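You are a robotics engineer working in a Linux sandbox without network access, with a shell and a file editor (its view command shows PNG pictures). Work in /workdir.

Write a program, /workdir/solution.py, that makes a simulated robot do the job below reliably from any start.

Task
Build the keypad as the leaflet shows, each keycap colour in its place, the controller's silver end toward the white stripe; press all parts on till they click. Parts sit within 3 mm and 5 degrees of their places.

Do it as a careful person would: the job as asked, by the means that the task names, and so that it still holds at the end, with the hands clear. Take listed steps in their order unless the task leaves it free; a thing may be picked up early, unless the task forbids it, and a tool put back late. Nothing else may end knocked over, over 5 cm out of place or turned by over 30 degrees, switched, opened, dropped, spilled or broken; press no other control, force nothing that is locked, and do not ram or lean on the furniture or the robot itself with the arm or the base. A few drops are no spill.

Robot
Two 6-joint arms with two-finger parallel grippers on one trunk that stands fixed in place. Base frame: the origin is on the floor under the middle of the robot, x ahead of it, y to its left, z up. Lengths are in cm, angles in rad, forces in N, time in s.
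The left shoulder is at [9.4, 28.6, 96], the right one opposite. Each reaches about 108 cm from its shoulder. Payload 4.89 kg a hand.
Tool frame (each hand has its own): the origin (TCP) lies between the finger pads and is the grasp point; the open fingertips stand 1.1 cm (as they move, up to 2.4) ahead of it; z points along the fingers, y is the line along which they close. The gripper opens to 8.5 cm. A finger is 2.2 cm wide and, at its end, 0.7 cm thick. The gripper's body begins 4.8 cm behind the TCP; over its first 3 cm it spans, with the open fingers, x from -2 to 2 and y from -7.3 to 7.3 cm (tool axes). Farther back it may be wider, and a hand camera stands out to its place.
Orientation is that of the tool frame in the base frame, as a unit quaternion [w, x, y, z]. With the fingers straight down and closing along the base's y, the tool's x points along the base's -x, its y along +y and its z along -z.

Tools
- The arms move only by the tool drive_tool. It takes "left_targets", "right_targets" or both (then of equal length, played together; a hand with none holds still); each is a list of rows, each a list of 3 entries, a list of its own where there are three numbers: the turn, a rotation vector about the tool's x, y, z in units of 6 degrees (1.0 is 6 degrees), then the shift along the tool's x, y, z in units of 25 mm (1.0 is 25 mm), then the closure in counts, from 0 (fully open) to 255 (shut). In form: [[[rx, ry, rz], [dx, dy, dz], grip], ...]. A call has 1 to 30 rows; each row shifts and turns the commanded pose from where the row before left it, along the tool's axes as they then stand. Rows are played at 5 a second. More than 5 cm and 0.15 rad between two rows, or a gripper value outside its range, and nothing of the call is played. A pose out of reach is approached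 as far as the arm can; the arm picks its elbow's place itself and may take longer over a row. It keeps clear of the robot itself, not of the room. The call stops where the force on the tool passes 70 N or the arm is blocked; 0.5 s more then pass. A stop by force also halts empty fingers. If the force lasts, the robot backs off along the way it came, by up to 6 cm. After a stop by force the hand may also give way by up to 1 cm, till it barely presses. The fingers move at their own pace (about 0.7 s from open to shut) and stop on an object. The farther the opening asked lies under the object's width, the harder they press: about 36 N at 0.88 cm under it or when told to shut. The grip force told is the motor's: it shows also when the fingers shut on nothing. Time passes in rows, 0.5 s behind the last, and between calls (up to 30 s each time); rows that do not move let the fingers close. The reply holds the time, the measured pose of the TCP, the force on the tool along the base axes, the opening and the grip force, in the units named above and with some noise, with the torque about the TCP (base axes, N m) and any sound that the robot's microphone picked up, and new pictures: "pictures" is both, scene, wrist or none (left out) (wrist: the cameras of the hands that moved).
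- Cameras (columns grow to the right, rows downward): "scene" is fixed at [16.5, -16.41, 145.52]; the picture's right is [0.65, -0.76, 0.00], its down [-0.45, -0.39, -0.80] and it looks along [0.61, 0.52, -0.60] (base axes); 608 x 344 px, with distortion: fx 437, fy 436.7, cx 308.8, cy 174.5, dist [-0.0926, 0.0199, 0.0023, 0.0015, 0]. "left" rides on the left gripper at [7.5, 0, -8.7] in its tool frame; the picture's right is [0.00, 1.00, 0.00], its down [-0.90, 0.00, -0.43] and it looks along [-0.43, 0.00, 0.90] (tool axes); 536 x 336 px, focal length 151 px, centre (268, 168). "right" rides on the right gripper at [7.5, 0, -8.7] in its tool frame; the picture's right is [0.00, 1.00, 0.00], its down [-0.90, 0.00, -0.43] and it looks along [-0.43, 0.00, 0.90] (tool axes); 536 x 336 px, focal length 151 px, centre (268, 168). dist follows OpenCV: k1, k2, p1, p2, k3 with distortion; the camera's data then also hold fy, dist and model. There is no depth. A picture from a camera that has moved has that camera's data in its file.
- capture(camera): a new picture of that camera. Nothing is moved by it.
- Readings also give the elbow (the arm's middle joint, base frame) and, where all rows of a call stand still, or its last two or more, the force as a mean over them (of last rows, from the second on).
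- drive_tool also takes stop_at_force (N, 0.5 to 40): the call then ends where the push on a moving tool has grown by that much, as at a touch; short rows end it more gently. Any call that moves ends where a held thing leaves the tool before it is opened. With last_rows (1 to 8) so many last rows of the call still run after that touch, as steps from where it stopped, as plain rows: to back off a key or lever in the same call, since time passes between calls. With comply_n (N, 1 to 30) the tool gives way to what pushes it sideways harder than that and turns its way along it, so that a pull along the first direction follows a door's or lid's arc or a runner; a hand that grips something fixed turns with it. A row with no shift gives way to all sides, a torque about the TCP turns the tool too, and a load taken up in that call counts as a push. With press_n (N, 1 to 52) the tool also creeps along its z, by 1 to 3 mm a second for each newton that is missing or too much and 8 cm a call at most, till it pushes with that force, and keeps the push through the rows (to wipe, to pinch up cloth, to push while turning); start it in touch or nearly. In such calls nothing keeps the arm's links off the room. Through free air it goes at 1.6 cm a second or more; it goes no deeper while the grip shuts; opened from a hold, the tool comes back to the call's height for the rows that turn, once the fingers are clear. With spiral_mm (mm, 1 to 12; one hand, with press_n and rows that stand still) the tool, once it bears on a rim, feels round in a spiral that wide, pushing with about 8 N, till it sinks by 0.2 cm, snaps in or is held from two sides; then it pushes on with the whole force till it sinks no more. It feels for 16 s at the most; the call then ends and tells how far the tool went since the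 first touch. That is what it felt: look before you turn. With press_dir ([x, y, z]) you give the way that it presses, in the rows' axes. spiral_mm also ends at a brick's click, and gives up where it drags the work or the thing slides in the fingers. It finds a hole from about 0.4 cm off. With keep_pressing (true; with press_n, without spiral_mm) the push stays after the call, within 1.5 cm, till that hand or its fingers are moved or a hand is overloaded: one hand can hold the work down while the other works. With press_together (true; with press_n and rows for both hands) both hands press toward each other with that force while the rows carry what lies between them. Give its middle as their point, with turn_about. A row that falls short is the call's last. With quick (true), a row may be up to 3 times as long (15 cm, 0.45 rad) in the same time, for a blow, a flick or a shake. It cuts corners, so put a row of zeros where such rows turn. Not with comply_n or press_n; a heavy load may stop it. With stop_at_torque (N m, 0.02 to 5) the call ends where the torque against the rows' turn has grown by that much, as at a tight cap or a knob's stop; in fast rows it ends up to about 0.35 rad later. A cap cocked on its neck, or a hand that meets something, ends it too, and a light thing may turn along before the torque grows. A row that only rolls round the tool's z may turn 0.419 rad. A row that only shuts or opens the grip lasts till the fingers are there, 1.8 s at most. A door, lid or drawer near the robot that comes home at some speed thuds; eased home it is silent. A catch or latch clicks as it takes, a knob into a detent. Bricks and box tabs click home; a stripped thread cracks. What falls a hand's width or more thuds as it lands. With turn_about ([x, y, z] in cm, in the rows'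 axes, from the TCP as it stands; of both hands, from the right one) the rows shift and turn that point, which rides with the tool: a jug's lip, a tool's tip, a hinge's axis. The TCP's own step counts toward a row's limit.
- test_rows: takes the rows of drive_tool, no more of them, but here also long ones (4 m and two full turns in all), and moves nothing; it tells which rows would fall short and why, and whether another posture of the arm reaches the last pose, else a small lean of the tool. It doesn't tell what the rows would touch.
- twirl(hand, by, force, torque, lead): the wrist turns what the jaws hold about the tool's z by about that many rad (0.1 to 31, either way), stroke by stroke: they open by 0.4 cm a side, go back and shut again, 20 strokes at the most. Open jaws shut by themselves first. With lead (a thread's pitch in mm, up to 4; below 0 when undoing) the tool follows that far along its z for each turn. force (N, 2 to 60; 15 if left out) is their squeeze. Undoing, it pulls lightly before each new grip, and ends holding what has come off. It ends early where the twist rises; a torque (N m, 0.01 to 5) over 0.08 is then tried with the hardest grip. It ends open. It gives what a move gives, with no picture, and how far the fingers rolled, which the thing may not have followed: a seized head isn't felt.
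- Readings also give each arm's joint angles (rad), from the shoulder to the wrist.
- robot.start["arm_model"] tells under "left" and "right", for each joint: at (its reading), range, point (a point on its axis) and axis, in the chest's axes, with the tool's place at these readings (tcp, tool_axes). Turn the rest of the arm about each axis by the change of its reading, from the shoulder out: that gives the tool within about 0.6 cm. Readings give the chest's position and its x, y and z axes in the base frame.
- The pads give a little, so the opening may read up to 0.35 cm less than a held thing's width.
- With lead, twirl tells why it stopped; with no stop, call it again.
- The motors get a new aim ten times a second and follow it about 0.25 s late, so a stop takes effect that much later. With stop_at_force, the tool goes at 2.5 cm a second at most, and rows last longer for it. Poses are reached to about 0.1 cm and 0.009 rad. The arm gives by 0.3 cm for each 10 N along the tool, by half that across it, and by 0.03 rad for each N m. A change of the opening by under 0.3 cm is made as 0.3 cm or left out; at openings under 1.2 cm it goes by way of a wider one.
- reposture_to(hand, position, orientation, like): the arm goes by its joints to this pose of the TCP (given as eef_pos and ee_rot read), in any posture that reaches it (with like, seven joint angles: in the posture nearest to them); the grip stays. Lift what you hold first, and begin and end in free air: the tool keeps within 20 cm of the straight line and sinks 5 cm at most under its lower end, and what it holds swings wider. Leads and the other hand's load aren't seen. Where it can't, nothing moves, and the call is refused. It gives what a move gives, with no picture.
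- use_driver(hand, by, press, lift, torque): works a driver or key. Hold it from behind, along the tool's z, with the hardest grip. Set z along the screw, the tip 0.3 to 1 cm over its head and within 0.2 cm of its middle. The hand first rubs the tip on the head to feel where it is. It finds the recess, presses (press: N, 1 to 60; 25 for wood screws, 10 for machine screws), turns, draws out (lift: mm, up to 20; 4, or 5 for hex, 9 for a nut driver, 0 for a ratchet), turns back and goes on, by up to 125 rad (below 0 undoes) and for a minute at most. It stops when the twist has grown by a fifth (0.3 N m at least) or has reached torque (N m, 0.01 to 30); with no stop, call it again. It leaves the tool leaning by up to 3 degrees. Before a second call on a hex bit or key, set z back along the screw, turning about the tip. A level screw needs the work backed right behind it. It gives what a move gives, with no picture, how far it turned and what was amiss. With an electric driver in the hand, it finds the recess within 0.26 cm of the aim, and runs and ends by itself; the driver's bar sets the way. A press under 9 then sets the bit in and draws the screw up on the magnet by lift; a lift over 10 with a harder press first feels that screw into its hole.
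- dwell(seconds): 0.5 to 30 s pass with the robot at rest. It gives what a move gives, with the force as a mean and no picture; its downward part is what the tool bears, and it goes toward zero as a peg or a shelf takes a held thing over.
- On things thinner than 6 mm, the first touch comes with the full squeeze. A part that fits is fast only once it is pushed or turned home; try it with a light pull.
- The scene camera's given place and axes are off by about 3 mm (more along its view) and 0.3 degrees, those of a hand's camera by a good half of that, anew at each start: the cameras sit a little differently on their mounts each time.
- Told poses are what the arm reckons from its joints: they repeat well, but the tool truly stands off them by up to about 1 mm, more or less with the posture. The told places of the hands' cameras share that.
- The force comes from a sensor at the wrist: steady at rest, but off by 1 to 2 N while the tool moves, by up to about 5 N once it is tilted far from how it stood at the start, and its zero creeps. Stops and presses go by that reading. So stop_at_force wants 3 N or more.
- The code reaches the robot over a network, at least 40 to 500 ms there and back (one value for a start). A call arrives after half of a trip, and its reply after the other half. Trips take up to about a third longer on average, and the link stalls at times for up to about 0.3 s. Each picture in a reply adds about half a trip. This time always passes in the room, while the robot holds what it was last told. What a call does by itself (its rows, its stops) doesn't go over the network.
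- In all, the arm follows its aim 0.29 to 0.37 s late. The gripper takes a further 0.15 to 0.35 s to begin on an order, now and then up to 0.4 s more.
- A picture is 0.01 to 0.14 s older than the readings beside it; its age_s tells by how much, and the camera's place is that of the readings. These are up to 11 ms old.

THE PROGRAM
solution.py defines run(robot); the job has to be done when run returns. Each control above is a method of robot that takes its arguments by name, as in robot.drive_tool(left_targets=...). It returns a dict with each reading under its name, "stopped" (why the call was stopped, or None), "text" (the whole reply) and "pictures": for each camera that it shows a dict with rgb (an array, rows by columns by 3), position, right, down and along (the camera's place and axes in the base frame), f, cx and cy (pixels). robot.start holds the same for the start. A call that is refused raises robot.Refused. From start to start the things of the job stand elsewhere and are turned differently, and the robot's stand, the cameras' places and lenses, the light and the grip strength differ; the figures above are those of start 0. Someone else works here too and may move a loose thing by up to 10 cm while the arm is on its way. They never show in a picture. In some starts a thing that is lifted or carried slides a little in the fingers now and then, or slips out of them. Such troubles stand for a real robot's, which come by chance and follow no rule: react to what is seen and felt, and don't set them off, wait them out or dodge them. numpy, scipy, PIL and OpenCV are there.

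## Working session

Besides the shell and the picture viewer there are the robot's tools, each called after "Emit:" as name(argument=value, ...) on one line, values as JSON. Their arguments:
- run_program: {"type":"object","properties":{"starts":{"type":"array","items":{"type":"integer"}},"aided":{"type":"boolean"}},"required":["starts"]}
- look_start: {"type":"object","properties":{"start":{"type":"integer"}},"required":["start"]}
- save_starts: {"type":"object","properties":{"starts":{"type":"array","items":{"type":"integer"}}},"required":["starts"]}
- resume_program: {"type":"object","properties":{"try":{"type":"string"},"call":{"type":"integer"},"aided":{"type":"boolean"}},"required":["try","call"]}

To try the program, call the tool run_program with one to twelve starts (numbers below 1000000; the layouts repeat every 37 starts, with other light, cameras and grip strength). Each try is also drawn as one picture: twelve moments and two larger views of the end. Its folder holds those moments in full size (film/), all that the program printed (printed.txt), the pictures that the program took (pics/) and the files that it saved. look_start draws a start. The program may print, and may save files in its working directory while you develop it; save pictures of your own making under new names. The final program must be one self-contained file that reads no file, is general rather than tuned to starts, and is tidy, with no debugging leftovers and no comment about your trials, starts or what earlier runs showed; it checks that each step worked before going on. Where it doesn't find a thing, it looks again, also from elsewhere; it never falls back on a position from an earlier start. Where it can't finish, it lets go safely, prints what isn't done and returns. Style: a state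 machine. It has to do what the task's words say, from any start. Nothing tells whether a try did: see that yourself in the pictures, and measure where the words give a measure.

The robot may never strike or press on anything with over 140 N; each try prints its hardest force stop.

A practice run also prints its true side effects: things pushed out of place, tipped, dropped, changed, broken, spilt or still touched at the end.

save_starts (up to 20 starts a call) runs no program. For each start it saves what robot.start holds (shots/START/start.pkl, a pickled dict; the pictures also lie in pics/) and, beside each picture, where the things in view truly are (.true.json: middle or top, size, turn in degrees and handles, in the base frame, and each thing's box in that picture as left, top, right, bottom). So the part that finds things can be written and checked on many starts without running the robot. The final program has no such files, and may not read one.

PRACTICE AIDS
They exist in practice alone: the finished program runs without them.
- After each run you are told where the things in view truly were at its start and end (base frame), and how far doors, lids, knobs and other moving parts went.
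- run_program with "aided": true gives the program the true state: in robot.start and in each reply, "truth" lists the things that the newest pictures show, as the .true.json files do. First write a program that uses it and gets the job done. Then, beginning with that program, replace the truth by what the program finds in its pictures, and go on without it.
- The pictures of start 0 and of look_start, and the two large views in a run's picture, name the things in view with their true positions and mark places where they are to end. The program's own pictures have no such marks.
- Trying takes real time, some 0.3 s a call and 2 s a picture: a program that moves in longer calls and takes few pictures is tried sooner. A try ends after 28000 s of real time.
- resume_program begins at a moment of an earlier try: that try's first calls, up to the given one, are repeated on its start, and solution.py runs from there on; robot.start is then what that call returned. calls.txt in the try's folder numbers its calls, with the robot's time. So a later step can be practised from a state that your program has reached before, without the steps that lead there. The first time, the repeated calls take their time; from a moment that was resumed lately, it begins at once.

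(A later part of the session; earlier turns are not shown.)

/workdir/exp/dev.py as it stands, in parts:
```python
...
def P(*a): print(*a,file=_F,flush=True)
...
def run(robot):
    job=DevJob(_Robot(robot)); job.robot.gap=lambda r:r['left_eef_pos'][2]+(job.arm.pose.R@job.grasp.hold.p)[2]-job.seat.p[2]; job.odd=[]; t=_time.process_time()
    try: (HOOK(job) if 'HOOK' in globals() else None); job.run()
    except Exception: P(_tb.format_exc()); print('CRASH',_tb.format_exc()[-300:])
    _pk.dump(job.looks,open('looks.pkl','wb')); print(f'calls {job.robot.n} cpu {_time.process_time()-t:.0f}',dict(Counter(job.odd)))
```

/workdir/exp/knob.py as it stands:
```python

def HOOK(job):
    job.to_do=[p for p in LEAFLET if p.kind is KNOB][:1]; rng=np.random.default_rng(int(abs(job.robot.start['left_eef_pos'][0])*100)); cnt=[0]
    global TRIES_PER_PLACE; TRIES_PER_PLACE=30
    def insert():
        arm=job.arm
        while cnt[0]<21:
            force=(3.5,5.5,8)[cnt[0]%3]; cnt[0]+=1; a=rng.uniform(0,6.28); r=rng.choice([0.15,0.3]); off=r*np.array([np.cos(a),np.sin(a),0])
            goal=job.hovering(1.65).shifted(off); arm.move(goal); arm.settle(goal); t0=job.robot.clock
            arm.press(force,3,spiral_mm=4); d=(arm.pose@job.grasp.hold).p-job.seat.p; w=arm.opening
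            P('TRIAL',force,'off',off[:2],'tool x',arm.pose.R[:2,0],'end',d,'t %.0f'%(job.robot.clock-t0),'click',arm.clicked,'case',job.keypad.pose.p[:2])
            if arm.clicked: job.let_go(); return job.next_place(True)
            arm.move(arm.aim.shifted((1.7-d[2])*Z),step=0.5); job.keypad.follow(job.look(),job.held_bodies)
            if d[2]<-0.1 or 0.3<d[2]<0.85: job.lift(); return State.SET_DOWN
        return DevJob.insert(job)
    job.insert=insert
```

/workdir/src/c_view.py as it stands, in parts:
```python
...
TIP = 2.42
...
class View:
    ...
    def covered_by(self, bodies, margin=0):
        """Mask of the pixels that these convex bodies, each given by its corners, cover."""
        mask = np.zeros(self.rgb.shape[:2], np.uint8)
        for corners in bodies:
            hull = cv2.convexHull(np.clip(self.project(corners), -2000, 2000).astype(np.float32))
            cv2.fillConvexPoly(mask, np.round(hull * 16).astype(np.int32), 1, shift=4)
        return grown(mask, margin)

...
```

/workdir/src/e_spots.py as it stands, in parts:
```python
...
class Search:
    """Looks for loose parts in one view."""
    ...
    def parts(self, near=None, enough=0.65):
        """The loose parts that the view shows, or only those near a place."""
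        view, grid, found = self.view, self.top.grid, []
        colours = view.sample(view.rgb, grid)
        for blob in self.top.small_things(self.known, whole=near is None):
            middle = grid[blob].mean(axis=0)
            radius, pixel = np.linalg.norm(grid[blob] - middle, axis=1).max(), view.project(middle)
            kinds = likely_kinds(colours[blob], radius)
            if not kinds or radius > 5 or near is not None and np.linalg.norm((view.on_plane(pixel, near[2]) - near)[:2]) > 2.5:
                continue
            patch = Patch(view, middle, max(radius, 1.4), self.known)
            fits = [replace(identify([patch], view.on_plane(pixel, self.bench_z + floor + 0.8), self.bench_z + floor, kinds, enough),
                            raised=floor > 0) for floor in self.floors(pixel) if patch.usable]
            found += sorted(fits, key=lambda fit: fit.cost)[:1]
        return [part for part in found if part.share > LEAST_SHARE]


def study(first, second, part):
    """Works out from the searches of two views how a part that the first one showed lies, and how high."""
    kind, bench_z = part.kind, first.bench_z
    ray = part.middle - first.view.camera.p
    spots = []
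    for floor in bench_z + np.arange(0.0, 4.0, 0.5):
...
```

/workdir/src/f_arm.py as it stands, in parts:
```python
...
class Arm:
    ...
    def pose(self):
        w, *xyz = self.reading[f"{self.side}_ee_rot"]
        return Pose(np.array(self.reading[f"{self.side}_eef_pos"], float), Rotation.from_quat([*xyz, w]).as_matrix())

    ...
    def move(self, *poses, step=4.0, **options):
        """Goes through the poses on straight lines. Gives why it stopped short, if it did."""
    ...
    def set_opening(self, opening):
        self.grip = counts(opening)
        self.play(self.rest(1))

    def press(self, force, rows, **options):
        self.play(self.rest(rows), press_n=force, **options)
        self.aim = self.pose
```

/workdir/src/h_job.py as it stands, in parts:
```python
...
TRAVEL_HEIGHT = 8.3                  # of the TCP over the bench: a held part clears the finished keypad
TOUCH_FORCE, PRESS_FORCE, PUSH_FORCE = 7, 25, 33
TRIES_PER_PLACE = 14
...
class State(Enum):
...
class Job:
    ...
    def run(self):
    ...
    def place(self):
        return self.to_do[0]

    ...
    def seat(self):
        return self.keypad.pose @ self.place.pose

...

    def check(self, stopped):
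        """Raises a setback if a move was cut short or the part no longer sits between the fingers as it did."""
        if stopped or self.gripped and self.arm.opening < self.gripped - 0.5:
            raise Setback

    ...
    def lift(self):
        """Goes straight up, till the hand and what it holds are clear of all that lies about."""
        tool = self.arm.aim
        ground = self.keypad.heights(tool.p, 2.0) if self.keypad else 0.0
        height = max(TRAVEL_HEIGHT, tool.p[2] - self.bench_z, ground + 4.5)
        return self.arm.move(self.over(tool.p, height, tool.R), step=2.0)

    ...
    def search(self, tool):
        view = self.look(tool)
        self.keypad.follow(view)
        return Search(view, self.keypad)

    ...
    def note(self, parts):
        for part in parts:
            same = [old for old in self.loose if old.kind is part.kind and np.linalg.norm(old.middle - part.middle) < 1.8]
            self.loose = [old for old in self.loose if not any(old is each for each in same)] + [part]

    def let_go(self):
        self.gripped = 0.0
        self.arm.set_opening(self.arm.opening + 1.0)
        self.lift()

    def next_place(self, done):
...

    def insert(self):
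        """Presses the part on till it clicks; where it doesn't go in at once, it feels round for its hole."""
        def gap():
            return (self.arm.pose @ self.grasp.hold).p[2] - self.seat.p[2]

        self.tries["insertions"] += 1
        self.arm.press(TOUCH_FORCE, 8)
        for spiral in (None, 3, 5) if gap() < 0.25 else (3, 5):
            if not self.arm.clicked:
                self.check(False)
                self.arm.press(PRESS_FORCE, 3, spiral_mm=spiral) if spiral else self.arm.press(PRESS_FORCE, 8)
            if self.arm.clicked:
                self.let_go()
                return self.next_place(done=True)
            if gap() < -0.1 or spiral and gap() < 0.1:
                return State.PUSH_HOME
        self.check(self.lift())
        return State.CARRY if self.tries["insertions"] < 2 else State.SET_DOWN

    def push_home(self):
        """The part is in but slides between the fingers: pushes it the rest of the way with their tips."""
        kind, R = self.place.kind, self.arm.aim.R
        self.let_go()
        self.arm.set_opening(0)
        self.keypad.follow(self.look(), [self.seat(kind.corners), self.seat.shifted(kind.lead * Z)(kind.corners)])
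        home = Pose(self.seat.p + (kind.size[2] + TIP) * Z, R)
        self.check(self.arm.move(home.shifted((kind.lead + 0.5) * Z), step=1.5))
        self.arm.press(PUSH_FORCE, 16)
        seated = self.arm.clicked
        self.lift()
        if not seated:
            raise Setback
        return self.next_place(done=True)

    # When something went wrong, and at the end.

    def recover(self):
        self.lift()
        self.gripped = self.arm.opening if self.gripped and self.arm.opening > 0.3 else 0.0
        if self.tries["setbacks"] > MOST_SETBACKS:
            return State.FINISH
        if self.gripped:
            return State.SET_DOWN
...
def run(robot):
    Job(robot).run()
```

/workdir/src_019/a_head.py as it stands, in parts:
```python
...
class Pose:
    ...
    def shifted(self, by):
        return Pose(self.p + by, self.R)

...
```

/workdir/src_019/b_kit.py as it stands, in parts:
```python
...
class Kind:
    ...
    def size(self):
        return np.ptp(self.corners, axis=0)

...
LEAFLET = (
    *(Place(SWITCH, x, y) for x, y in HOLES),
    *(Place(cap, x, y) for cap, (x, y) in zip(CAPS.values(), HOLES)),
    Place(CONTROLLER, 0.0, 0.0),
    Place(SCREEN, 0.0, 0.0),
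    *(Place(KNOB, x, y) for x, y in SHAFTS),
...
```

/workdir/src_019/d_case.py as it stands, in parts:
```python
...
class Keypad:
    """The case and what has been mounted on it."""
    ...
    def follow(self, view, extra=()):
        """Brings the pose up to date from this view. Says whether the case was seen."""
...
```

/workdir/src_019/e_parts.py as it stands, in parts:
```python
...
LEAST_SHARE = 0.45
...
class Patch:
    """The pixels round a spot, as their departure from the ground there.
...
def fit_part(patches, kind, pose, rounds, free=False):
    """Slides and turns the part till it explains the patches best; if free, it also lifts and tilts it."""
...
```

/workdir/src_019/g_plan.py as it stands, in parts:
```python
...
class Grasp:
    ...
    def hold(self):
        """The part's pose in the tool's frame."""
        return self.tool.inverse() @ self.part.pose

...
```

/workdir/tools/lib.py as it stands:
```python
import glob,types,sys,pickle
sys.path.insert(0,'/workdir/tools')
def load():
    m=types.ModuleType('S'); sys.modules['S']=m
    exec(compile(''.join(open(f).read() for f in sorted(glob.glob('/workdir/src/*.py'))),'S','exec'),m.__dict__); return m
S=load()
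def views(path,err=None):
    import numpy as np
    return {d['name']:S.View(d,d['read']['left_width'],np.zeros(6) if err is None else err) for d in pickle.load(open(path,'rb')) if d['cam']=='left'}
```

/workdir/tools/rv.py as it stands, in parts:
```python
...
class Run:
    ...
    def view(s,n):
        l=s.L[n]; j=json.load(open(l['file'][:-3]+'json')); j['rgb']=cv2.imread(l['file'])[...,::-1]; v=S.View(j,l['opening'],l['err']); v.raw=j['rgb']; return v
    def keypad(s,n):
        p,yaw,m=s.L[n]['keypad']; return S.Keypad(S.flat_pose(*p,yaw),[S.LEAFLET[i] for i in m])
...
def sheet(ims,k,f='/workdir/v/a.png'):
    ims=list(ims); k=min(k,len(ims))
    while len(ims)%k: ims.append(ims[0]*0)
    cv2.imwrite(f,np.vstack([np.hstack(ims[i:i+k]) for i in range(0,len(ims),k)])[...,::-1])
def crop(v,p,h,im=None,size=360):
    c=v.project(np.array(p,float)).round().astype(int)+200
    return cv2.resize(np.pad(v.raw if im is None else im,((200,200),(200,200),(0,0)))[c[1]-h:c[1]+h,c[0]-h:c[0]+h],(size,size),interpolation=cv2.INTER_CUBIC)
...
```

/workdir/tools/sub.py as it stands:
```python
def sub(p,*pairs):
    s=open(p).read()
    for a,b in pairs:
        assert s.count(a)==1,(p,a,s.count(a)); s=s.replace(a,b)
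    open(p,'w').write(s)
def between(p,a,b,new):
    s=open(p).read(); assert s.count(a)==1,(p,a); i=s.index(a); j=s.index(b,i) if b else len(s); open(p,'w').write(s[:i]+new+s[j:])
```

Emit:
run_program(starts=[1,2,6,7,12,15], aided=true)

```text
start 1: the program ran to its end; ended at 371 s after 183 calls; force stops 0; side effects: none; picture: runs/020_start1/film.png
truly, at the start (base frame, cm): keypad case middle [72.1, 34.3, 75.7], turned -5.0 degrees; controller board middle [84.5, 25.7, 74.6], turned -119.0 degrees; keypad screen middle [88.2, 68.1, 75.0], turned -146.0 degrees; key switch middle [66.9, 66.5, 74.9], turned 81.0 degrees; red keycap middle [67.7, 13.0, 74.6], turned -167.0 degrees; key switch middle [73.1, 64.7, 74.9], turned 154.0 degrees; orange keycap middle [63.0, 43.1, 74.6], turned 65.0 degrees; key switch middle [88.4, 50.9, 74.9], turned 60.0 degrees; yellow keycap middle [85.4, 39.8, 74.6], turned 70.0 degrees; key switch middle [90.1, 43.4, 74.9], turned -3.0 degrees; green keycap middle [95.8, 38.6, 74.6], turned -174.0 degrees; key switch middle [84.5, 49.5, 74.9], turned -105.0 degrees; white keycap middle [89.6, 35.3, 74.6], turned 162.0 degrees; key switch middle [70.6, 22.6, 74.9], turned -179.0 degrees; pink keycap middle [64.1, 8.0, 74.6], turned -134.0 degrees; key switch middle [81.7, 62.8, 74.9], turned 127.0 degrees
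truly, at the end (base frame, cm): keypad case middle [71.2, 34.3, 75.7], turned -4.0 degrees; controller board middle [84.5, 25.7, 74.6], turned -119.0 degrees; keypad screen middle [88.2, 68.1, 75.0], turned -146.0 degrees; key switch middle [66.9, 66.5, 74.9], turned 81.0 degrees; red keycap middle [67.7, 13.0, 74.6], turned -167.0 degrees; key switch middle [73.1, 64.7, 74.9], turned 154.0 degrees; orange keycap middle [63.0, 43.1, 74.6], turned 65.0 degrees; key switch middle [88.4, 50.9, 74.9], turned 60.0 degrees; yellow keycap middle [85.4, 39.8, 74.6], turned 70.0 degrees; key switch middle [90.1, 43.4, 74.9], turned -3.0 degrees; green keycap middle [95.8, 38.6, 74.6], turned -174.0 degrees; key switch middle [84.5, 49.5, 74.9], turned -105.0 degrees; white keycap middle [89.6, 35.3, 74.6], turned 162.0 degrees; key switch middle [70.6, 22.6, 74.9], turned -179.0 degrees; pink keycap middle [64.1, 8.0, 74.6], turned -134.0 degrees; key switch middle [81.7, 62.8, 74.9], turned 127.0 degrees
Not mounted: switch at (-3.3, +3.8); switch at (-1.1, +3.8); switch at (+1.1, +3.8); switch at (+3.3, +3.8); switch at (-3.3, -3.8); switch at (-1.1, -3.8); switch at (+1.1, -3.8); switch at (+3.3, -3.8); red keycap at (-3.3, +3.8); orange keycap at (-1.1, +3.8); yellow keycap at (+1.1, +3.8); green keycap at (+3.3, +3.8); white keycap at (-3.3, -3.8); pink keycap at (-1.1, -3.8); purple keycap at (+1.1, -3.8); blue keycap at (+3.3, -3.8); controller at (+0.0, +0.0); screen at (+0.0, +0.0); knob at (+5.0, +0.0)
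calls 183 cpu 17 {'set_down': 1}

start 2: the program ran to its end; ended at 437 s after 188 calls; force stops 0; side effects: none; picture: runs/020_start2/film.png
truly, at the start (base frame, cm): keypad case middle [78.9, 36.0, 75.7], turned -89.0 degrees; controller board middle [90.7, 57.2, 74.6], turned 157.0 degrees; keypad screen middle [84.5, 67.1, 75.0], turned 122.0 degrees; key switch middle [85.2, 55.0, 74.9], turned 103.0 degrees; red keycap middle [95.9, 26.1, 74.6], turned 165.0 degrees; key switch middle [83.5, 48.6, 74.9], turned 107.0 degrees; orange keycap middle [64.4, 6.0, 74.6], turned 19.0 degrees; key switch middle [89.1, 47.8, 74.9], turned -17.0 degrees; yellow keycap middle [93.2, 44.4, 74.6], turned -75.0 degrees; key switch middle [67.2, 44.6, 74.9], turned -158.0 degrees; green keycap middle [80.1, 15.9, 74.6], turned 119.0 degrees; key switch middle [79.2, 22.8, 74.9], turned -75.0 degrees; white keycap middle [88.9, 14.1, 74.6], turned -64.0 degrees; key switch middle [94.5, 37.9, 74.9], turned 75.0 degrees; pink keycap middle [88.3, 27.9, 74.6], turned 67.0 degrees; key switch middle [65.0, 31.5, 74.9], turned -52.0 degrees
truly, at the end (base frame, cm): keypad case middle [78.9, 36.4, 75.7], turned -91.0 degrees; controller board middle [90.7, 57.2, 74.6], turned 157.0 degrees; keypad screen middle [84.5, 67.1, 75.0], turned 122.0 degrees; key switch middle [85.2, 55.0, 74.9], turned 103.0 degrees; red keycap middle [95.9, 26.1, 74.6], turned 165.0 degrees; key switch middle [83.5, 48.6, 74.9], turned 107.0 degrees; orange keycap middle [64.4, 6.0, 74.6], turned 19.0 degrees; key switch middle [89.1, 47.8, 74.9], turned -17.0 degrees; yellow keycap middle [93.2, 44.4, 74.6], turned -75.0 degrees; key switch middle [67.2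, 44.6, 74.9], turned -158.0 degrees; green keycap middle [80.1, 15.9, 74.6], turned 119.0 degrees; key switch middle [79.2, 22.8, 74.9], turned -75.0 degrees; white keycap middle [88.9, 14.1, 74.6], turned -64.0 degrees; key switch middle [94.5, 37.9, 74.9], turned 75.0 degrees; pink keycap middle [88.3, 27.9, 74.6], turned 67.0 degrees; key switch middle [65.0, 31.5, 74.9], turned -52.0 degrees
Not mounted: switch at (-3.3, +3.8); switch at (-1.1, +3.8); switch at (+1.1, +3.8); switch at (+3.3, +3.8); switch at (-3.3, -3.8); switch at (-1.1, -3.8); switch at (+1.1, -3.8); switch at (+3.3, -3.8); red keycap at (-3.3, +3.8); orange keycap at (-1.1, +3.8); yellow keycap at (+1.1, +3.8); green keycap at (+3.3, +3.8); white keycap at (-3.3, -3.8); pink keycap at (-1.1, -3.8); purple keycap at (+1.1, -3.8); blue keycap at (+3.3, -3.8); controller at (+0.0, +0.0); screen at (+0.0, +0.0); knob at (+5.0, +0.0)
calls 188 cpu 16 {'set_down': 1, 'push_home': 1}

start 6: the program ran to its end; ended at 312 s after 166 calls; force stops 0; side effects: none; picture: runs/020_start6/film.png
truly, at the start (base frame, cm): keypad case middle [79.7, 31.3, 75.7], turned -87.0 degrees; controller board middle [88.9, 29.0, 74.6], turned -108.0 degrees; keypad screen middle [91.8, 58.1, 75.0], turned -134.0 degrees; key switch middle [89.4, 48.4, 74.9], turned 125.0 degrees; red keycap middle [87.2, 16.3, 74.6], turned 57.0 degrees; key switch middle [66.3, 36.8, 74.9], turned 76.0 degrees; orange keycap middle [78.3, 18.3, 74.6], turned -123.0 degrees; key switch middle [61.0, 59.0, 74.9], turned 169.0 degrees; yellow keycap middle [71.2, 39.5, 74.6], turned -34.0 degrees; key switch middle [68.4, 54.7, 74.9], turned 79.0 degrees; green keycap middle [89.0, 24.0, 74.6], turned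 42.0 degrees; key switch middle [92.5, 33.5, 74.9], turned -101.0 degrees; white keycap middle [93.7, 38.5, 74.6], turned 23.0 degrees; key switch middle [71.4, 46.4, 74.8], turned -114.0 degrees; pink keycap middle [94.2, 50.9, 74.6], turned 0.0 degrees; key switch middle [91.7, 18.0, 74.9], turned 107.0 degrees
truly, at the end (base frame, cm): keypad case middle [79.2, 31.8, 75.7], turned -84.0 degrees; controller board middle [88.9, 29.0, 74.6], turned -108.0 degrees; keypad screen middle [91.8, 58.1, 75.0], turned -134.0 degrees; key switch middle [89.4, 48.4, 74.9], turned 125.0 degrees; red keycap middle [87.2, 16.3, 74.6], turned 57.0 degrees; key switch middle [66.3, 36.8, 74.9], turned 76.0 degrees; orange keycap middle [78.3, 18.3, 74.6], turned -123.0 degrees; yellow keycap middle [71.2, 39.5, 74.6], turned -34.0 degrees; green keycap middle [89.0, 24.0, 74.6], turned 42.0 degrees; key switch middle [92.5, 33.5, 74.9], turned -101.0 degrees; white keycap middle [93.7, 38.5, 74.6], turned 23.0 degrees; key switch middle [71.4, 46.4, 74.8], turned -114.0 degrees; pink keycap middle [94.2, 50.9, 74.6], turned 0.0 degrees; key switch middle [91.7, 18.0, 74.9], turned 107.0 degrees; purple keycap middle [82.2, 13.6, 74.6], turned -101.0 degrees; key switch middle [63.4, 45.0, 74.9], turned 23.0 degrees
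Not mounted: switch at (-3.3, +3.8); switch at (-1.1, +3.8); switch at (+1.1, +3.8); switch at (+3.3, +3.8); switch at (-3.3, -3.8); switch at (-1.1, -3.8); switch at (+1.1, -3.8); switch at (+3.3, -3.8); red keycap at (-3.3, +3.8); orange keycap at (-1.1, +3.8); yellow keycap at (+1.1, +3.8); green keycap at (+3.3, +3.8); white keycap at (-3.3, -3.8); pink keycap at (-1.1, -3.8); purple keycap at (+1.1, -3.8); blue keycap at (+3.3, -3.8); controller at (+0.0, +0.0); screen at (+0.0, +0.0); knob at (+5.0, +0.0)
calls 166 cpu 16 {}

start 7: the program ran to its end; ended at 361 s after 184 calls; force stops 0; side effects: none; picture: runs/020_start7/film.png
truly, at the start (base frame, cm): keypad case middle [87.3, 37.2, 75.7], turned -87.0 degrees; controller board middle [89.8, 55.5, 74.6], turned -120.0 degrees; keypad screen middle [88.9, 20.3, 75.0], turned 117.0 degrees; key switch middle [94.1, 56.7, 74.9], turned -110.0 degrees; red keycap middle [75.0, 38.2, 74.6], turned 105.0 degrees; key switch middle [96.4, 62.4, 74.9], turned 123.0 degrees; orange keycap middle [69.0, 10.7, 74.6], turned -100.0 degrees; key switch middle [96.7, 48.7, 74.9], turned -94.0 degrees; yellow keycap middle [69.1, 32.6, 74.6], turned -130.0 degrees; key switch middle [71.6, 58.1, 74.9], turned 112.0 degrees; green keycap middle [97.3, 33.7, 74.6], turned -42.0 degrees; key switch middle [70.5, 64.8, 74.9], turned -123.0 degrees; white keycap middle [68.9, 45.0, 74.6], turned 133.0 degrees; key switch middle [75.7, 43.1, 74.9], turned -27.0 degrees; pink keycap middle [79.0, 23.2, 74.6], turned 119.0 degrees; key switch middle [96.1, 39.6, 74.9], turned -82.0 degrees
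truly, at the end (base frame, cm): keypad case middle [87.2, 38.6, 75.7], turned -87.0 degrees; controller board middle [89.8, 55.5, 74.6], turned -120.0 degrees; keypad screen middle [88.9, 20.3, 75.0], turned 117.0 degrees; key switch middle [94.1, 56.7, 74.9], turned -110.0 degrees; red keycap middle [75.0, 38.2, 74.6], turned 105.0 degrees; key switch middle [96.4, 62.4, 74.9], turned 123.0 degrees; orange keycap middle [69.0, 10.7, 74.6], turned -100.0 degrees; key switch middle [96.7, 48.7, 74.9], turned -94.0 degrees; yellow keycap middle [69.1, 32.6, 74.6], turned -130.0 degrees; key switch middle [71.6, 58.1, 74.9], turned 112.0 degrees; green keycap middle [97.3, 33.7, 74.6], turned -42.0 degrees; key switch middle [70.5, 64.8, 74.9], turned -123.0 degrees; white keycap middle [68.9, 45.0, 74.6], turned 133.0 degrees; key switch middle [75.7, 43.1, 74.9], turned -27.0 degrees; pink keycap middle [79.0, 23.2, 74.6], turned 119.0 degrees; key switch middle [96.1, 39.6, 74.9], turned -82.0 degrees
Not mounted: switch at (-3.3, +3.8); switch at (-1.1, +3.8); switch at (+1.1, +3.8); switch at (+3.3, +3.8); switch at (-3.3, -3.8); switch at (-1.1, -3.8); switch at (+1.1, -3.8); switch at (+3.3, -3.8); red keycap at (-3.3, +3.8); orange keycap at (-1.1, +3.8); yellow keycap at (+1.1, +3.8); green keycap at (+3.3, +3.8); white keycap at (-3.3, -3.8); pink keycap at (-1.1, -3.8); purple keycap at (+1.1, -3.8); blue keycap at (+3.3, -3.8); controller at (+0.0, +0.0); screen at (+0.0, +0.0); knob at (+5.0, +0.0)
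calls 184 cpu 16 {'set_down': 1}

start 12: the program ran to its end; ended at 386 s after 182 calls; force stops 0; side effects: none; picture: runs/020_start12/film.png
truly, at the start (base frame, cm): keypad case middle [80.0, 41.3, 75.7], turned -92.0 degrees; controller board middle [63.7, 56.3, 74.6], turned 97.0 degrees; keypad screen middle [90.8, 56.4, 75.0], turned 148.0 degrees; key switch middle [88.7, 46.5, 74.9], turned 88.0 degrees; red keycap middle [68.7, 38.6, 74.6], turned 46.0 degrees; key switch middle [83.4, 69.1, 74.9], turned 81.0 degrees; orange keycap middle [95.0, 33.7, 74.6], turned 57.0 degrees; key switch middle [90.8, 39.6, 74.9], turned 165.0 degrees; yellow keycap middle [93.1, 27.3, 74.6], turned 73.0 degrees; key switch middle [93.5, 62.0, 74.9], turned 19.0 degrees; green keycap middle [76.5, 27.0, 74.6], turned 49.0 degrees; key switch middle [84.0, 65.1, 74.9], turned -129.0 degrees; white keycap middle [68.6, 48.1, 74.6], turned -94.0 degrees; key switch middle [85.4, 60.8, 74.9], turned -1.0 degrees; pink keycap middle [72.1, 18.2, 74.6], turned 5.0 degrees; key switch middle [85.3, 53.4, 74.9], turned 19.0 degrees
truly, at the end (base frame, cm): keypad case middle [80.1, 41.2, 75.7], turned -93.0 degrees; controller board middle [63.7, 56.3, 74.6], turned 97.0 degrees; keypad screen middle [90.8, 56.4, 75.0], turned 148.0 degrees; key switch middle [88.7, 46.5, 74.9], turned 88.0 degrees; red keycap middle [68.7, 38.6, 74.6], turned 46.0 degrees; key switch middle [83.4, 69.1, 74.9], turned 81.0 degrees; orange keycap middle [95.0, 33.7, 74.6], turned 57.0 degrees; key switch middle [90.8, 39.6, 74.9], turned 165.0 degrees; yellow keycap middle [93.1, 27.3, 74.6], turned 73.0 degrees; key switch middle [93.5, 62.0, 74.9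], turned 19.0 degrees; green keycap middle [76.5, 27.0, 74.6], turned 49.0 degrees; key switch middle [84.0, 65.1, 74.9], turned -129.0 degrees; white keycap middle [68.6, 48.1, 74.6], turned -94.0 degrees; key switch middle [85.4, 60.8, 74.9], turned -1.0 degrees; pink keycap middle [72.1, 18.2, 74.6], turned 5.0 degrees; key switch middle [85.3, 53.4, 74.9], turned 19.0 degrees
Not mounted: switch at (-3.3, +3.8); switch at (-1.1, +3.8); switch at (+1.1, +3.8); switch at (+3.3, +3.8); switch at (-3.3, -3.8); switch at (-1.1, -3.8); switch at (+1.1, -3.8); switch at (+3.3, -3.8); red keycap at (-3.3, +3.8); orange keycap at (-1.1, +3.8); yellow keycap at (+1.1, +3.8); green keycap at (+3.3, +3.8); white keycap at (-3.3, -3.8); pink keycap at (-1.1, -3.8); purple keycap at (+1.1, -3.8); blue keycap at (+3.3, -3.8); controller at (+0.0, +0.0); screen at (+0.0, +0.0); knob at (+5.0, +0.0)
calls 182 cpu 16 {'set_down': 1}

start 15: the program ran to its end; ended at 378 s after 186 calls; force stops 0; side effects: none; picture: runs/020_start15/film.png
truly, at the start (base frame, cm): keypad case middle [90.1, 35.3, 75.7], turned -108.0 degrees; controller board middle [95.7, 61.9, 74.6], turned -77.0 degrees; keypad screen middle [83.6, 66.8, 75.0], turned 147.0 degrees; key switch middle [69.8, 39.0, 74.9], turned -141.0 degrees; red keycap middle [89.4, 19.3, 74.6], turned 153.0 degrees; key switch middle [77.9, 37.0, 74.9], turned 3.0 degrees; orange keycap middle [74.3, 38.7, 74.6], turned 110.0 degrees; key switch middle [90.3, 60.8, 74.9], turned -171.0 degrees; yellow keycap middle [68.2, 43.9, 74.6], turned -90.0 degrees; key switch middle [72.7, 33.1, 74.9], turned 175.0 degrees; green keycap middle [63.9, 38.5, 74.6], turned 42.0 degrees; key switch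 middle [93.5, 49.4, 74.9], turned -38.0 degrees; white keycap middle [68.0, 28.1, 74.6], turned 127.0 degrees; key switch middle [84.8, 50.6, 74.9], turned 33.0 degrees; pink keycap middle [80.0, 24.6, 74.6], turned 28.0 degrees; key switch middle [63.2, 31.7, 74.9], turned 36.0 degrees
truly, at the end (base frame, cm): keypad case middle [90.4, 36.4, 75.7], turned -107.0 degrees; controller board middle [95.7, 61.9, 74.6], turned -77.0 degrees; keypad screen middle [83.6, 66.8, 75.0], turned 147.0 degrees; key switch middle [69.8, 39.0, 74.9], turned -141.0 degrees; red keycap middle [89.4, 19.3, 74.6], turned 153.0 degrees; key switch middle [77.9, 37.0, 74.9], turned 3.0 degrees; orange keycap middle [74.3, 38.7, 74.6], turned 110.0 degrees; key switch middle [90.3, 60.8, 74.9], turned -171.0 degrees; yellow keycap middle [68.2, 43.9, 74.6], turned -90.0 degrees; key switch middle [72.7, 33.1, 74.9], turned 175.0 degrees; green keycap middle [63.9, 38.5, 74.6], turned 42.0 degrees; key switch middle [93.5, 49.4, 74.9], turned -38.0 degrees; white keycap middle [68.0, 28.1, 74.6], turned 127.0 degrees; key switch middle [84.8, 50.6, 74.9], turned 33.0 degrees; pink keycap middle [80.0, 24.6, 74.6], turned 28.0 degrees; key switch middle [63.2, 31.7, 74.9], turned 36.0 degrees
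Not mounted: switch at (-3.3, +3.8); switch at (-1.1, +3.8); switch at (+1.1, +3.8); switch at (+3.3, +3.8); switch at (-3.3, -3.8); switch at (-1.1, -3.8); switch at (+1.1, -3.8); switch at (+3.3, -3.8); red keycap at (-3.3, +3.8); orange keycap at (-1.1, +3.8); yellow keycap at (+1.1, +3.8); green keycap at (+3.3, +3.8); white keycap at (-3.3, -3.8); pink keycap at (-1.1, -3.8); purple keycap at (+1.1, -3.8); blue keycap at (+3.3, -3.8); controller at (+0.0, +0.0); screen at (+0.0, +0.0); knob at (+5.0, +0.0)
calls 186 cpu 19 {'set_down': 1}
```

```bash
cd /workdir; python - <<'EOF'
import glob,re,numpy as np,collections
T=collections.defaultdict(list)
for f in sorted(glob.glob('runs/020_*/note.txt')):
    for l in open(f):
        if l.startswith('TRIAL'):
            a=[np.array(x.split(),float) for x in re.findall(r'\[(.*?)\]',l)]; F=float(l.split()[1]); t=float(re.search(r' t (\d+)',l)[1])
            T[F].append((round(np.linalg.norm(a[0]),2),a[2][2],np.linalg.norm(a[2][:2]),t,'click True' in l,f[9:16]))
for F,L in T.items():
    for r in (0.15,0.3):
        M=[x for x in L if abs(x[0]-r)<0.05]; print(F,r,len(M),'gaps',sorted(x[1] for x in M),'t %.0f'%np.mean([x[3] for x in M]),'clicks',sum(x[4] for x in M))
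    print('   entered xy',np.sort([x[2] for x in L if -0.1<x[1]<0.3]).round(2))
EOF
grep -A14 "TRIAL" runs/020_start2/note.txt | grep -v TRIAL | tail -22 | cut -c1-200
```

```text
3.5 0.15 22 gaps [np.float64(-0.02), np.float64(-0.02), np.float64(-0.02), np.float64(0.01), np.float64(0.01), np.float64(0.01), np.float64(0.01), np.float64(0.02), np.float64(0.02), np.float64(0.03), np.float64(0.04), np.float64(0.04), np.float64(0.04), np.float64(0.05), np.float64(0.05), np.float64(0.06), np.float64(0.09), np.float64(0.1), np.float64(0.11), np.float64(0.18), np.float64(0.18), np.float64(3.57)] t 7 clicks 0
3.5 0.3 20 gaps [np.float64(-0.05), np.float64(-0.04), np.float64(-0.03), np.float64(-0.02), np.float64(0.0), np.float64(0.02), np.float64(0.03), np.float64(0.03), np.float64(0.05), np.float64(0.05), np.float64(0.05), np.float64(0.07), np.float64(0.07), np.float64(0.08), np.float64(0.08), np.float64(0.08), np.float64(0.1), np.float64(0.1), np.float64(0.51), np.float64(0.75)] t 7 clicks 0
   entered xy [0.01 0.01 0.02 0.02 0.04 0.04 0.06 0.06 0.06 0.06 0.06 0.07 0.08 0.08
 0.08 0.08 0.09 0.1  0.1  0.1  0.11 0.11 0.11 0.12 0.12 0.14 0.16 0.16
 0.16 0.16 0.17 0.17 0.18 0.18 0.18 0.22 0.23 0.23 0.25]
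5.5 0.15 17 gaps [np.float64(-0.07), np.float64(-0.07), np.float64(-0.02), np.float64(-0.01), np.float64(0.01), np.float64(0.02), np.float64(0.03), np.float64(0.03), np.float64(0.04), np.float64(0.06), np.float64(0.06), np.float64(0.06), np.float64(0.07), np.float64(0.08), np.float64(0.1), np.float64(0.1), np.float64(0.12)] t 6 clicks 0
5.5 0.3 25 gaps [np.float64(-0.05), np.float64(-0.03), np.float64(-0.02), np.float64(-0.02), np.float64(-0.01), np.float64(-0.01), np.float64(0.01), np.float64(0.02), np.float64(0.02), np.float64(0.02), np.float64(0.02), np.float64(0.03), np.float64(0.04), np.float64(0.05), np.float64(0.05), np.float64(0.05), np.float64(0.05), np.float64(0.06), np.float64(0.08), np.float64(0.08), np.float64(0.09), np.float64(0.1), np.float64(0.11), np.float64(0.17), np.float64(1.29)] t 6 clicks 0
   entered xy [0.03 0.04 0.04 0.04 0.05 0.06 0.06 0.06 0.07 0.07 0.07 0.07 0.08 0.08
 0.08 0.09 0.09 0.09 0.11 0.11 0.11 0.11 0.11 0.11 0.13 0.13 0.13 0.14
 0.14 0.14 0.14 0.15 0.16 0.17 0.18 0.19 0.2  0.21 0.21 0.22 0.23]
8.0 0.15 18 gaps [np.float64(-0.14), np.float64(-0.07), np.float64(-0.04), np.float64(-0.01), np.float64(0.0), np.float64(0.0), np.float64(0.01), np.float64(0.02), np.float64(0.02), np.float64(0.02), np.float64(0.03), np.float64(0.03), np.float64(0.06), np.float64(0.07), np.float64(0.08), np.float64(0.09), np.float64(0.09), np.float64(0.45)] t 6 clicks 0
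8.0 0.3 24 gaps [np.float64(-0.11), np.float64(-0.08), np.float64(-0.05), np.float64(-0.05), np.float64(-0.04), np.float64(-0.04), np.float64(-0.03), np.float64(-0.03), np.float64(-0.01), np.float64(0.0), np.float64(0.0), np.float64(0.01), np.float64(0.01), np.float64(0.02), np.float64(0.03), np.float64(0.04), np.float64(0.04), np.float64(0.04), np.float64(0.05), np.float64(0.05), np.float64(0.05), np.float64(0.07), np.float64(0.07), np.float64(0.07)] t 6 clicks 0
   entered xy [0.   0.02 0.04 0.06 0.07 0.07 0.07 0.07 0.08 0.09 0.09 0.09 0.11 0.11
 0.11 0.11 0.12 0.13 0.13 0.13 0.14 0.14 0.14 0.15 0.16 0.16 0.18 0.19
 0.19 0.19 0.21 0.21 0.21 0.22 0.22 0.22 0.23 0.27 0.27]
   [109] press 3.5 4 at [78.43 41.05 79.02] gap -0.05 None it sank and bears again,  [' [-0.2, 0.11, -1.06]'] F [0.7, 0.3, 0.0] w 1.96
   [114] press 5.5 4 at [78.4  41.07 79.02] gap -0.05 None it sank and bears again,  [' [0.02, 0.03, -0.85]'] F [0.7, 0.1, 0.9] w 1.96
   [121] press 8 4 at [78.39 40.99 79.03] gap -0.04 None it sank and bears again,  [' [0.05, 0.04, -0.9]'] F [0.8, 0.1, 1.9] w 1.96
   [126] press 3.5 4 at [78.41 41.01 79.05] gap -0.02 None it sank and bears again,  [' [0.03, 0.11, -0.89]'] F [0.3, 0.1, 1.4] w 1.96
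   [133] press 5.5 4 at [78.5  41.07 79.  ] gap -0.07 None it sank and bears again,  [' [-0.11, -0.06, -1.08]'] F [0.2, 1.2, 0.4] w 1.96
   [138] press 8 4 at [78.49 41.17 79.  ] gap -0.07 None it sank and bears again,  [' [-0.07, -0.15, -1.07]'] F [0.5, -0.2, 1.5] w 1.96
   [143] press 3.5 4 at [78.5  41.19 79.82] gap 0.75 None it sank and bears again,  [' [0.22, -0.16, -0.25]'] F [-0.2, -0.2, -0.1] w 1.96
 146  344.4 set_down>CHOOSE [73.3  23.23 74.8 ] tilt 0 yaw 0
 153  344.4 choose>APPROACH knob at (-5.0, +0.0) [73.3  23.23 74.8 ] 1.00
 153  351.5 approach>GRIP [73.38 23.26 74.8 ] tilt 0 share 0.87 open True raised False  | direct True yaw -4 lean 0>0 cost 0.3 spare 0.0 play 1.2
 157  362.7 grip>CARRY w 1.96 (2.02) f 30.7 hold [0.02 0.   2.76]
 161  371.9 carry>INSERT CERR [ 0.01 -0.03] 0.3 foot-seat [ 0.04 -0.    1.36] case [78.71 36.17] 
   [170] press 5.5 4 at [78.48 40.97 79.04] gap 0.10 None it sank and bears again,  [' [0.11, -0.21, -1.06]'] F [0.5, -0.6, 1.0] w 1.96
   [175] press 8 4 at [78.38 40.97 79.03] gap 0.09 None it sank and bears again,  [' [0.03, -0.24, -1.01]'] F [0.4, -0.1, 0.6] w 1.96
   [178] press 7 None at [78.37 41.   80.23] gap 1.29 None  [] F [0.0, 0.6, 0.0] w 1.96
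   [179] press 25 3 at [78.4 41.1 79.2] gap 0.26 None it sank and bears again,  [' [0.02, 0.11, -1.06]'] F [0.7, 1.3, -1.1] w 1.96
   [180] press 25 5 at [78.94 41.11 78.96] gap 0.02 None  [' [0.55, 0.0, -0.24]'] F [0.4, 5.3, 0.9] w 1.96
 177  419.4 insert>PUSH_HOME 
   [186] press 33 None at [79.02 41.4  80.24] gap 1.30 snap  [] F [-10.3, -0.7, 34.0] w 0.0
 180  433.7 push_home>CHOOSE 
 187  433.7 choose>FINISH 
 187  437.3 finish>DONE 
```

```bash
cd /workdir && cat > tools/ins.py <<'EOF'
"""ins.py run... : insertion sequences by kind"""
import sys,glob,re,collections
T=collections.defaultdict(list)
for tag in sys.argv[1:]:
  for f in sorted(glob.glob(f'/workdir/runs/{tag}*/note.txt')):
    cur=[]
    for l in open(f):
        if m:=re.search(r'choose>APPROACH (?:\w+ )?(keycap|switch|controller|screen|knob)',l): kind=m[1]
        elif m:=re.search(r'press (\d+) (\S+) .*? gap (\S+) (\S+)',l): cur.append(f"{m[1]}{'' if m[2]=='None' else 's'+m[2]}:{m[3]}{'*' if m[4]=='snap' else ''}")
        elif re.search(r'(insert|push_home)(>| SETBACK)',l) and 'PUSH_HOME' not in l: T[kind].append(cur); cur=[]
for k,L in T.items():
    G=collections.defaultdict(list)
    for c in L: G[' '.join(x.split(':')[0]+('*' if '*' in x else '') for x in c)].append(c)
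    for g,M in sorted(G.items(),key=lambda x:-len(x[1])):
        if len(M)>4:
            cols=[sorted(float(c[i].split(':')[1].strip('*')) for c in M) for i in range(len(M[0]))]
            print(k,len(M),g,' | '.join(f'{c[0]} {c[len(c)//4]} {c[len(c)//2]} {c[3*len(c)//4]} {c[-1]}' for c in cols))
        else: print(k,len(M),[' '.join(c) for c in M])
EOF
python tools/ins.py 018 019
```

```text
switch 7 7 25* 0.07 0.09 0.09 0.12 0.21 | -0.06 -0.05 -0.04 -0.02 0.08
switch 1 ['7:0.48 25s3:-0.01*']
switch 1 ['7:-0.66 25:-0.70 33:0.93']
keycap 7 7 25* 0.07 0.1 0.11 0.13 0.16 | -0.16 -0.04 -0.02 0.01 0.02
keycap 1 ['7:0.35 25s3:-0.01*']
knob 1 ['7:1.12 25s3:-0.65 33:1.22']
knob 1 ['7:1.03 25s3:0.43 25s5:-0.59 33:0.76']
knob 1 ['7:0.13 25:-0.49*']
```

```bash
cd /workdir
cat > /tmp/e3.py <<'EOF'
import sys; sys.path.insert(0,'/workdir/tools')
from sub import *
p='/workdir/src/h_job.py'
between(p,'    def insert(self):','    # When something went wrong','''    def insert(self):
        """Presses the part on till it clicks; where it doesn't go in at once, it feels round for its hole."""
        def gap():
            return (self.arm.pose @ self.grasp.hold).p[2] - self.seat.p[2]

        entered = 0.1 + self.place.kind.lead / 3
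        self.tries["insertions"] += 1
        for force, rows, options in ((TOUCH_FORCE, 8, {}), (TOUCH_FORCE, 3, {"spiral_mm": 4}), (PRESS_FORCE, 3, {"spiral_mm": 5})):
            self.arm.press(force, rows, **options)
            if gap() < entered and not self.arm.clicked:
                self.arm.press(PRESS_FORCE, 8)
            if self.arm.clicked:
                self.let_go()
                return self.next_place(done=True)
            self.check()
            if gap() < entered - 0.1:
                return State.PUSH_HOME
        self.check(self.lift())
        return State.CARRY if self.tries["insertions"] < 2 else State.SET_DOWN

    def push_home(self):
        """The part seems to be in but hasn't clicked: lets go, looks, and pushes it down with the fingertips."""
        kind, R = self.place.kind, self.arm.aim.R
        self.let_go()
        self.arm.set_opening(0)
        if not self.search(Pose(self.seat(kind.middle) + 6.8 * Z, R)).confirms(kind, self.seat):
            raise Setback
        home = Pose(self.seat.p + (kind.size[2] + TIP) * Z, R)
        self.check(self.arm.move(home.shifted((kind.lead + 0.5) * Z), step=1.5))
        self.arm.press(PUSH_FORCE, 18)
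        seated = self.arm.clicked or abs(self.arm.pose.p[2] - home.p[2]) < 0.15
        self.lift()
        if not seated:
            raise Setback
        return self.next_place(done=True)

''')
sub(p,('def check(self, stopped):','def check(self, stopped=None):'),('TOUCH_FORCE, PRESS_FORCE, PUSH_FORCE = 7, 25, 33','TOUCH_FORCE, PRESS_FORCE, PUSH_FORCE = 7, 27, 36'))
sub('/workdir/src/e_spots.py',('''        return [part for part in found if part.share > LEAST_SHARE]
''','''        return [part for part in found if part.share > LEAST_SHARE]

    def confirms(self, kind, pose):
        """Whether the view shows an upright part of this kind at this pose."""
        patch = Patch(self.view, pose(kind.middle), kind.radius + 0.3, self.known)
        fit = patch.usable and fit_part([patch], kind, pose, 5)
        return bool(fit) and fit.share > 0.55 and np.linalg.norm(fit.pose.p - pose.p) < 0.35
'''))
sub('/workdir/exp/dev.py',("job.robot.gap=lambda r:r['left_eef_pos'][2]+(job.arm.pose.R@job.grasp.hold.p)[2]-job.seat.p[2];","job.robot.gap=lambda r:r['left_eef_pos'][2]+((job.arm.pose.R@job.grasp.hold.p)[2] if job.gripped else -TIP-job.place.kind.size[2])-job.seat.p[2];"))
EOF
python /tmp/e3.py; grep -n "press" src/f_arm.py
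```

```text
94:    def press(self, force, rows, **options):
95:        self.play(self.rest(rows), press_n=force, **options)
```

```bash
cd /workdir && python - <<'EOF'
import sys; sys.path.insert(0,'/workdir/tools')
from sub import *
sub('/workdir/src/e_spots.py',('''        patch = Patch(self.view, pose(kind.middle), kind.radius + 0.3, self.known)
''','''        hidden = self.known & ~self.view.covered_by([pose(kind.corners)]) | self.view.own_hand
        patch = Patch(self.view, pose(kind.middle), kind.radius + 0.3, hidden)
'''))
EOF
cd tools && cat > t27.py <<'EOF'
from rv import *
res=collections.defaultdict(list)
for tag in ('019_start6','016_start2','016_start10','016_start3','016_start36'):
    R=Run(tag); seen=set()
    for n,l in R.L.items():
        if not l['keypad'] or l['state'] not in('carry','recover','survey'): continue
        m=l['keypad'][2]
        if not m or (len(m),l['state']) in seen: continue
        seen.add((len(m),l['state'])); v=R.view(n); k=R.keypad(n); k.follow(v)
        for truth,place,mounted in ((1,k.mounted[-1],k.mounted[:-1]),(0,S.LEAFLET[min(max(m)+2,19)],k.mounted)):
            if not truth and (place in k.mounted or l['state']=='carry'): continue
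            s=S.Search(v,S.Keypad(k.pose,list(mounted))); pose=k.pose@place.pose; kind=place.kind
            if np.linalg.norm(v.camera.p-pose.p)>24 or (v.covered_by([pose(kind.corners)])&v.own_hand).sum()>15: continue
            if l['state']=='carry' and np.linalg.norm((v.tool.p-pose.p)[:2])<2: continue
            hidden=s.known&~v.covered_by([pose(kind.corners)])|v.own_hand; P=S.Patch(v,pose(kind.middle),kind.radius+0.3,hidden)
            f=P.usable and S.fit_part([P],kind,pose,5)
            res[kind.name.split()[-1],truth].append((round(f.share,2),round(float(np.linalg.norm(f.pose.p-pose.p)),2)) if f else (0,9))
for k,L in sorted(res.items()): print(k,len(L),[(float(a),b) for a,b in sorted(L,reverse=not k[1])[:9]])
EOF
python t27.py
```

```text
('controller', 1) 2 [(0.5, 0.19), (0.86, 0.1)]
('keycap', 0) 4 [(-0.0, 2.4), (-0.0, 1.98), (-0.09, 0.48), (-0.11, 1.53)]
('keycap', 1) 23 [(0.35, 0.09), (0.47, 0.05), (0.51, 0.4), (0.82, 0.15), (0.82, 0.19), (0.86, 0.07), (0.87, 0.04), (0.88, 0.03), (0.88, 0.03)]
('knob', 0) 3 [(-0.0, 2.15), (-2.3, 0.74), (-3.77, 0.12)]
('knob', 1) 5 [(0.54, 0.1), (0.59, 0.09), (0.73, 0.28), (0.88, 0.08), (0.88, 0.12)]
('screen', 0) 1 [(-0.5, 1.0)]
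('screen', 1) 2 [(0.02, 0.44), (0.44, 1.01)]
('switch', 0) 2 [(-1.0, 0.06), (-1.69, 0.06)]
('switch', 1) 23 [(0.75, 0.02), (0.82, 0.01), (0.82, 0.02), (0.83, 0.02), (0.84, 0.01), (0.84, 0.03), (0.85, 0.01), (0.85, 0.01), (0.87, 0.01)]
```

```bash
cd /workdir/tools && sed -i 's/fit.share > 0.55 and/fit.share > LEAST_SHARE and/' ../src/e_spots.py && cat > t28.py <<'EOF'
from rv import *
ims=[]
for tag in ('019_start6','016_start2','016_start10','016_start3','016_start36'):
    R=Run(tag); c=0
    for n,l in R.L.items():
        if not l['keypad'] or l['state'] not in('carry','recover','survey','set_down') or 17 not in l['keypad'][2]: continue
        v=R.view(n); k=R.keypad(n); k.follow(v); place=S.LEAFLET[17]; pose=k.pose@place.pose; kind=place.kind
        if np.linalg.norm(v.camera.p-pose.p)>24 or (v.covered_by([pose(kind.corners)])&v.own_hand).sum()>15 or c>1: continue
        c+=1; s=S.Search(v,S.Keypad(k.pose,[p for p in k.mounted if p is not place]))
        hidden=s.known&~v.covered_by([pose(kind.corners)])|v.own_hand; P=S.Patch(v,pose(kind.middle),kind.radius+0.3,hidden)
        f=P.usable and S.fit_part([P],kind,pose,5); print(tag,n,l['state'],f and (round(f.share,2),f.pose.p-pose.p,P.light))
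        im=v.raw//3; px=P.pixels.astype(int); im[px[1],px[0]]=v.raw[px[1],px[0]]; ims.append(crop(v,pose(kind.middle),50,im,300))
sheet(ims,5)
EOF
python t28.py
```

```text
016_start2 349 carry (0.02, array([-0.09,  0.43,  0.  ]), 0.995971143245697)
016_start2 352 carry (0.03, array([-0.02, -0.02,  0.  ]), 0.9887585639953613)
016_start3 311 carry (0.16, array([-0.  , -0.02,  0.  ]), 0.969429075717926)
016_start3 314 carry (0.16, array([0.01, 0.02, 0.  ]), 0.9419594407081604)
016_start36 306 carry (0.44, array([0.55, 0.85, 0.  ]), 0.9095303416252136)
016_start36 309 carry (0.13, array([-0.04, -0.07,  0.  ]), 0.938986599445343)
```

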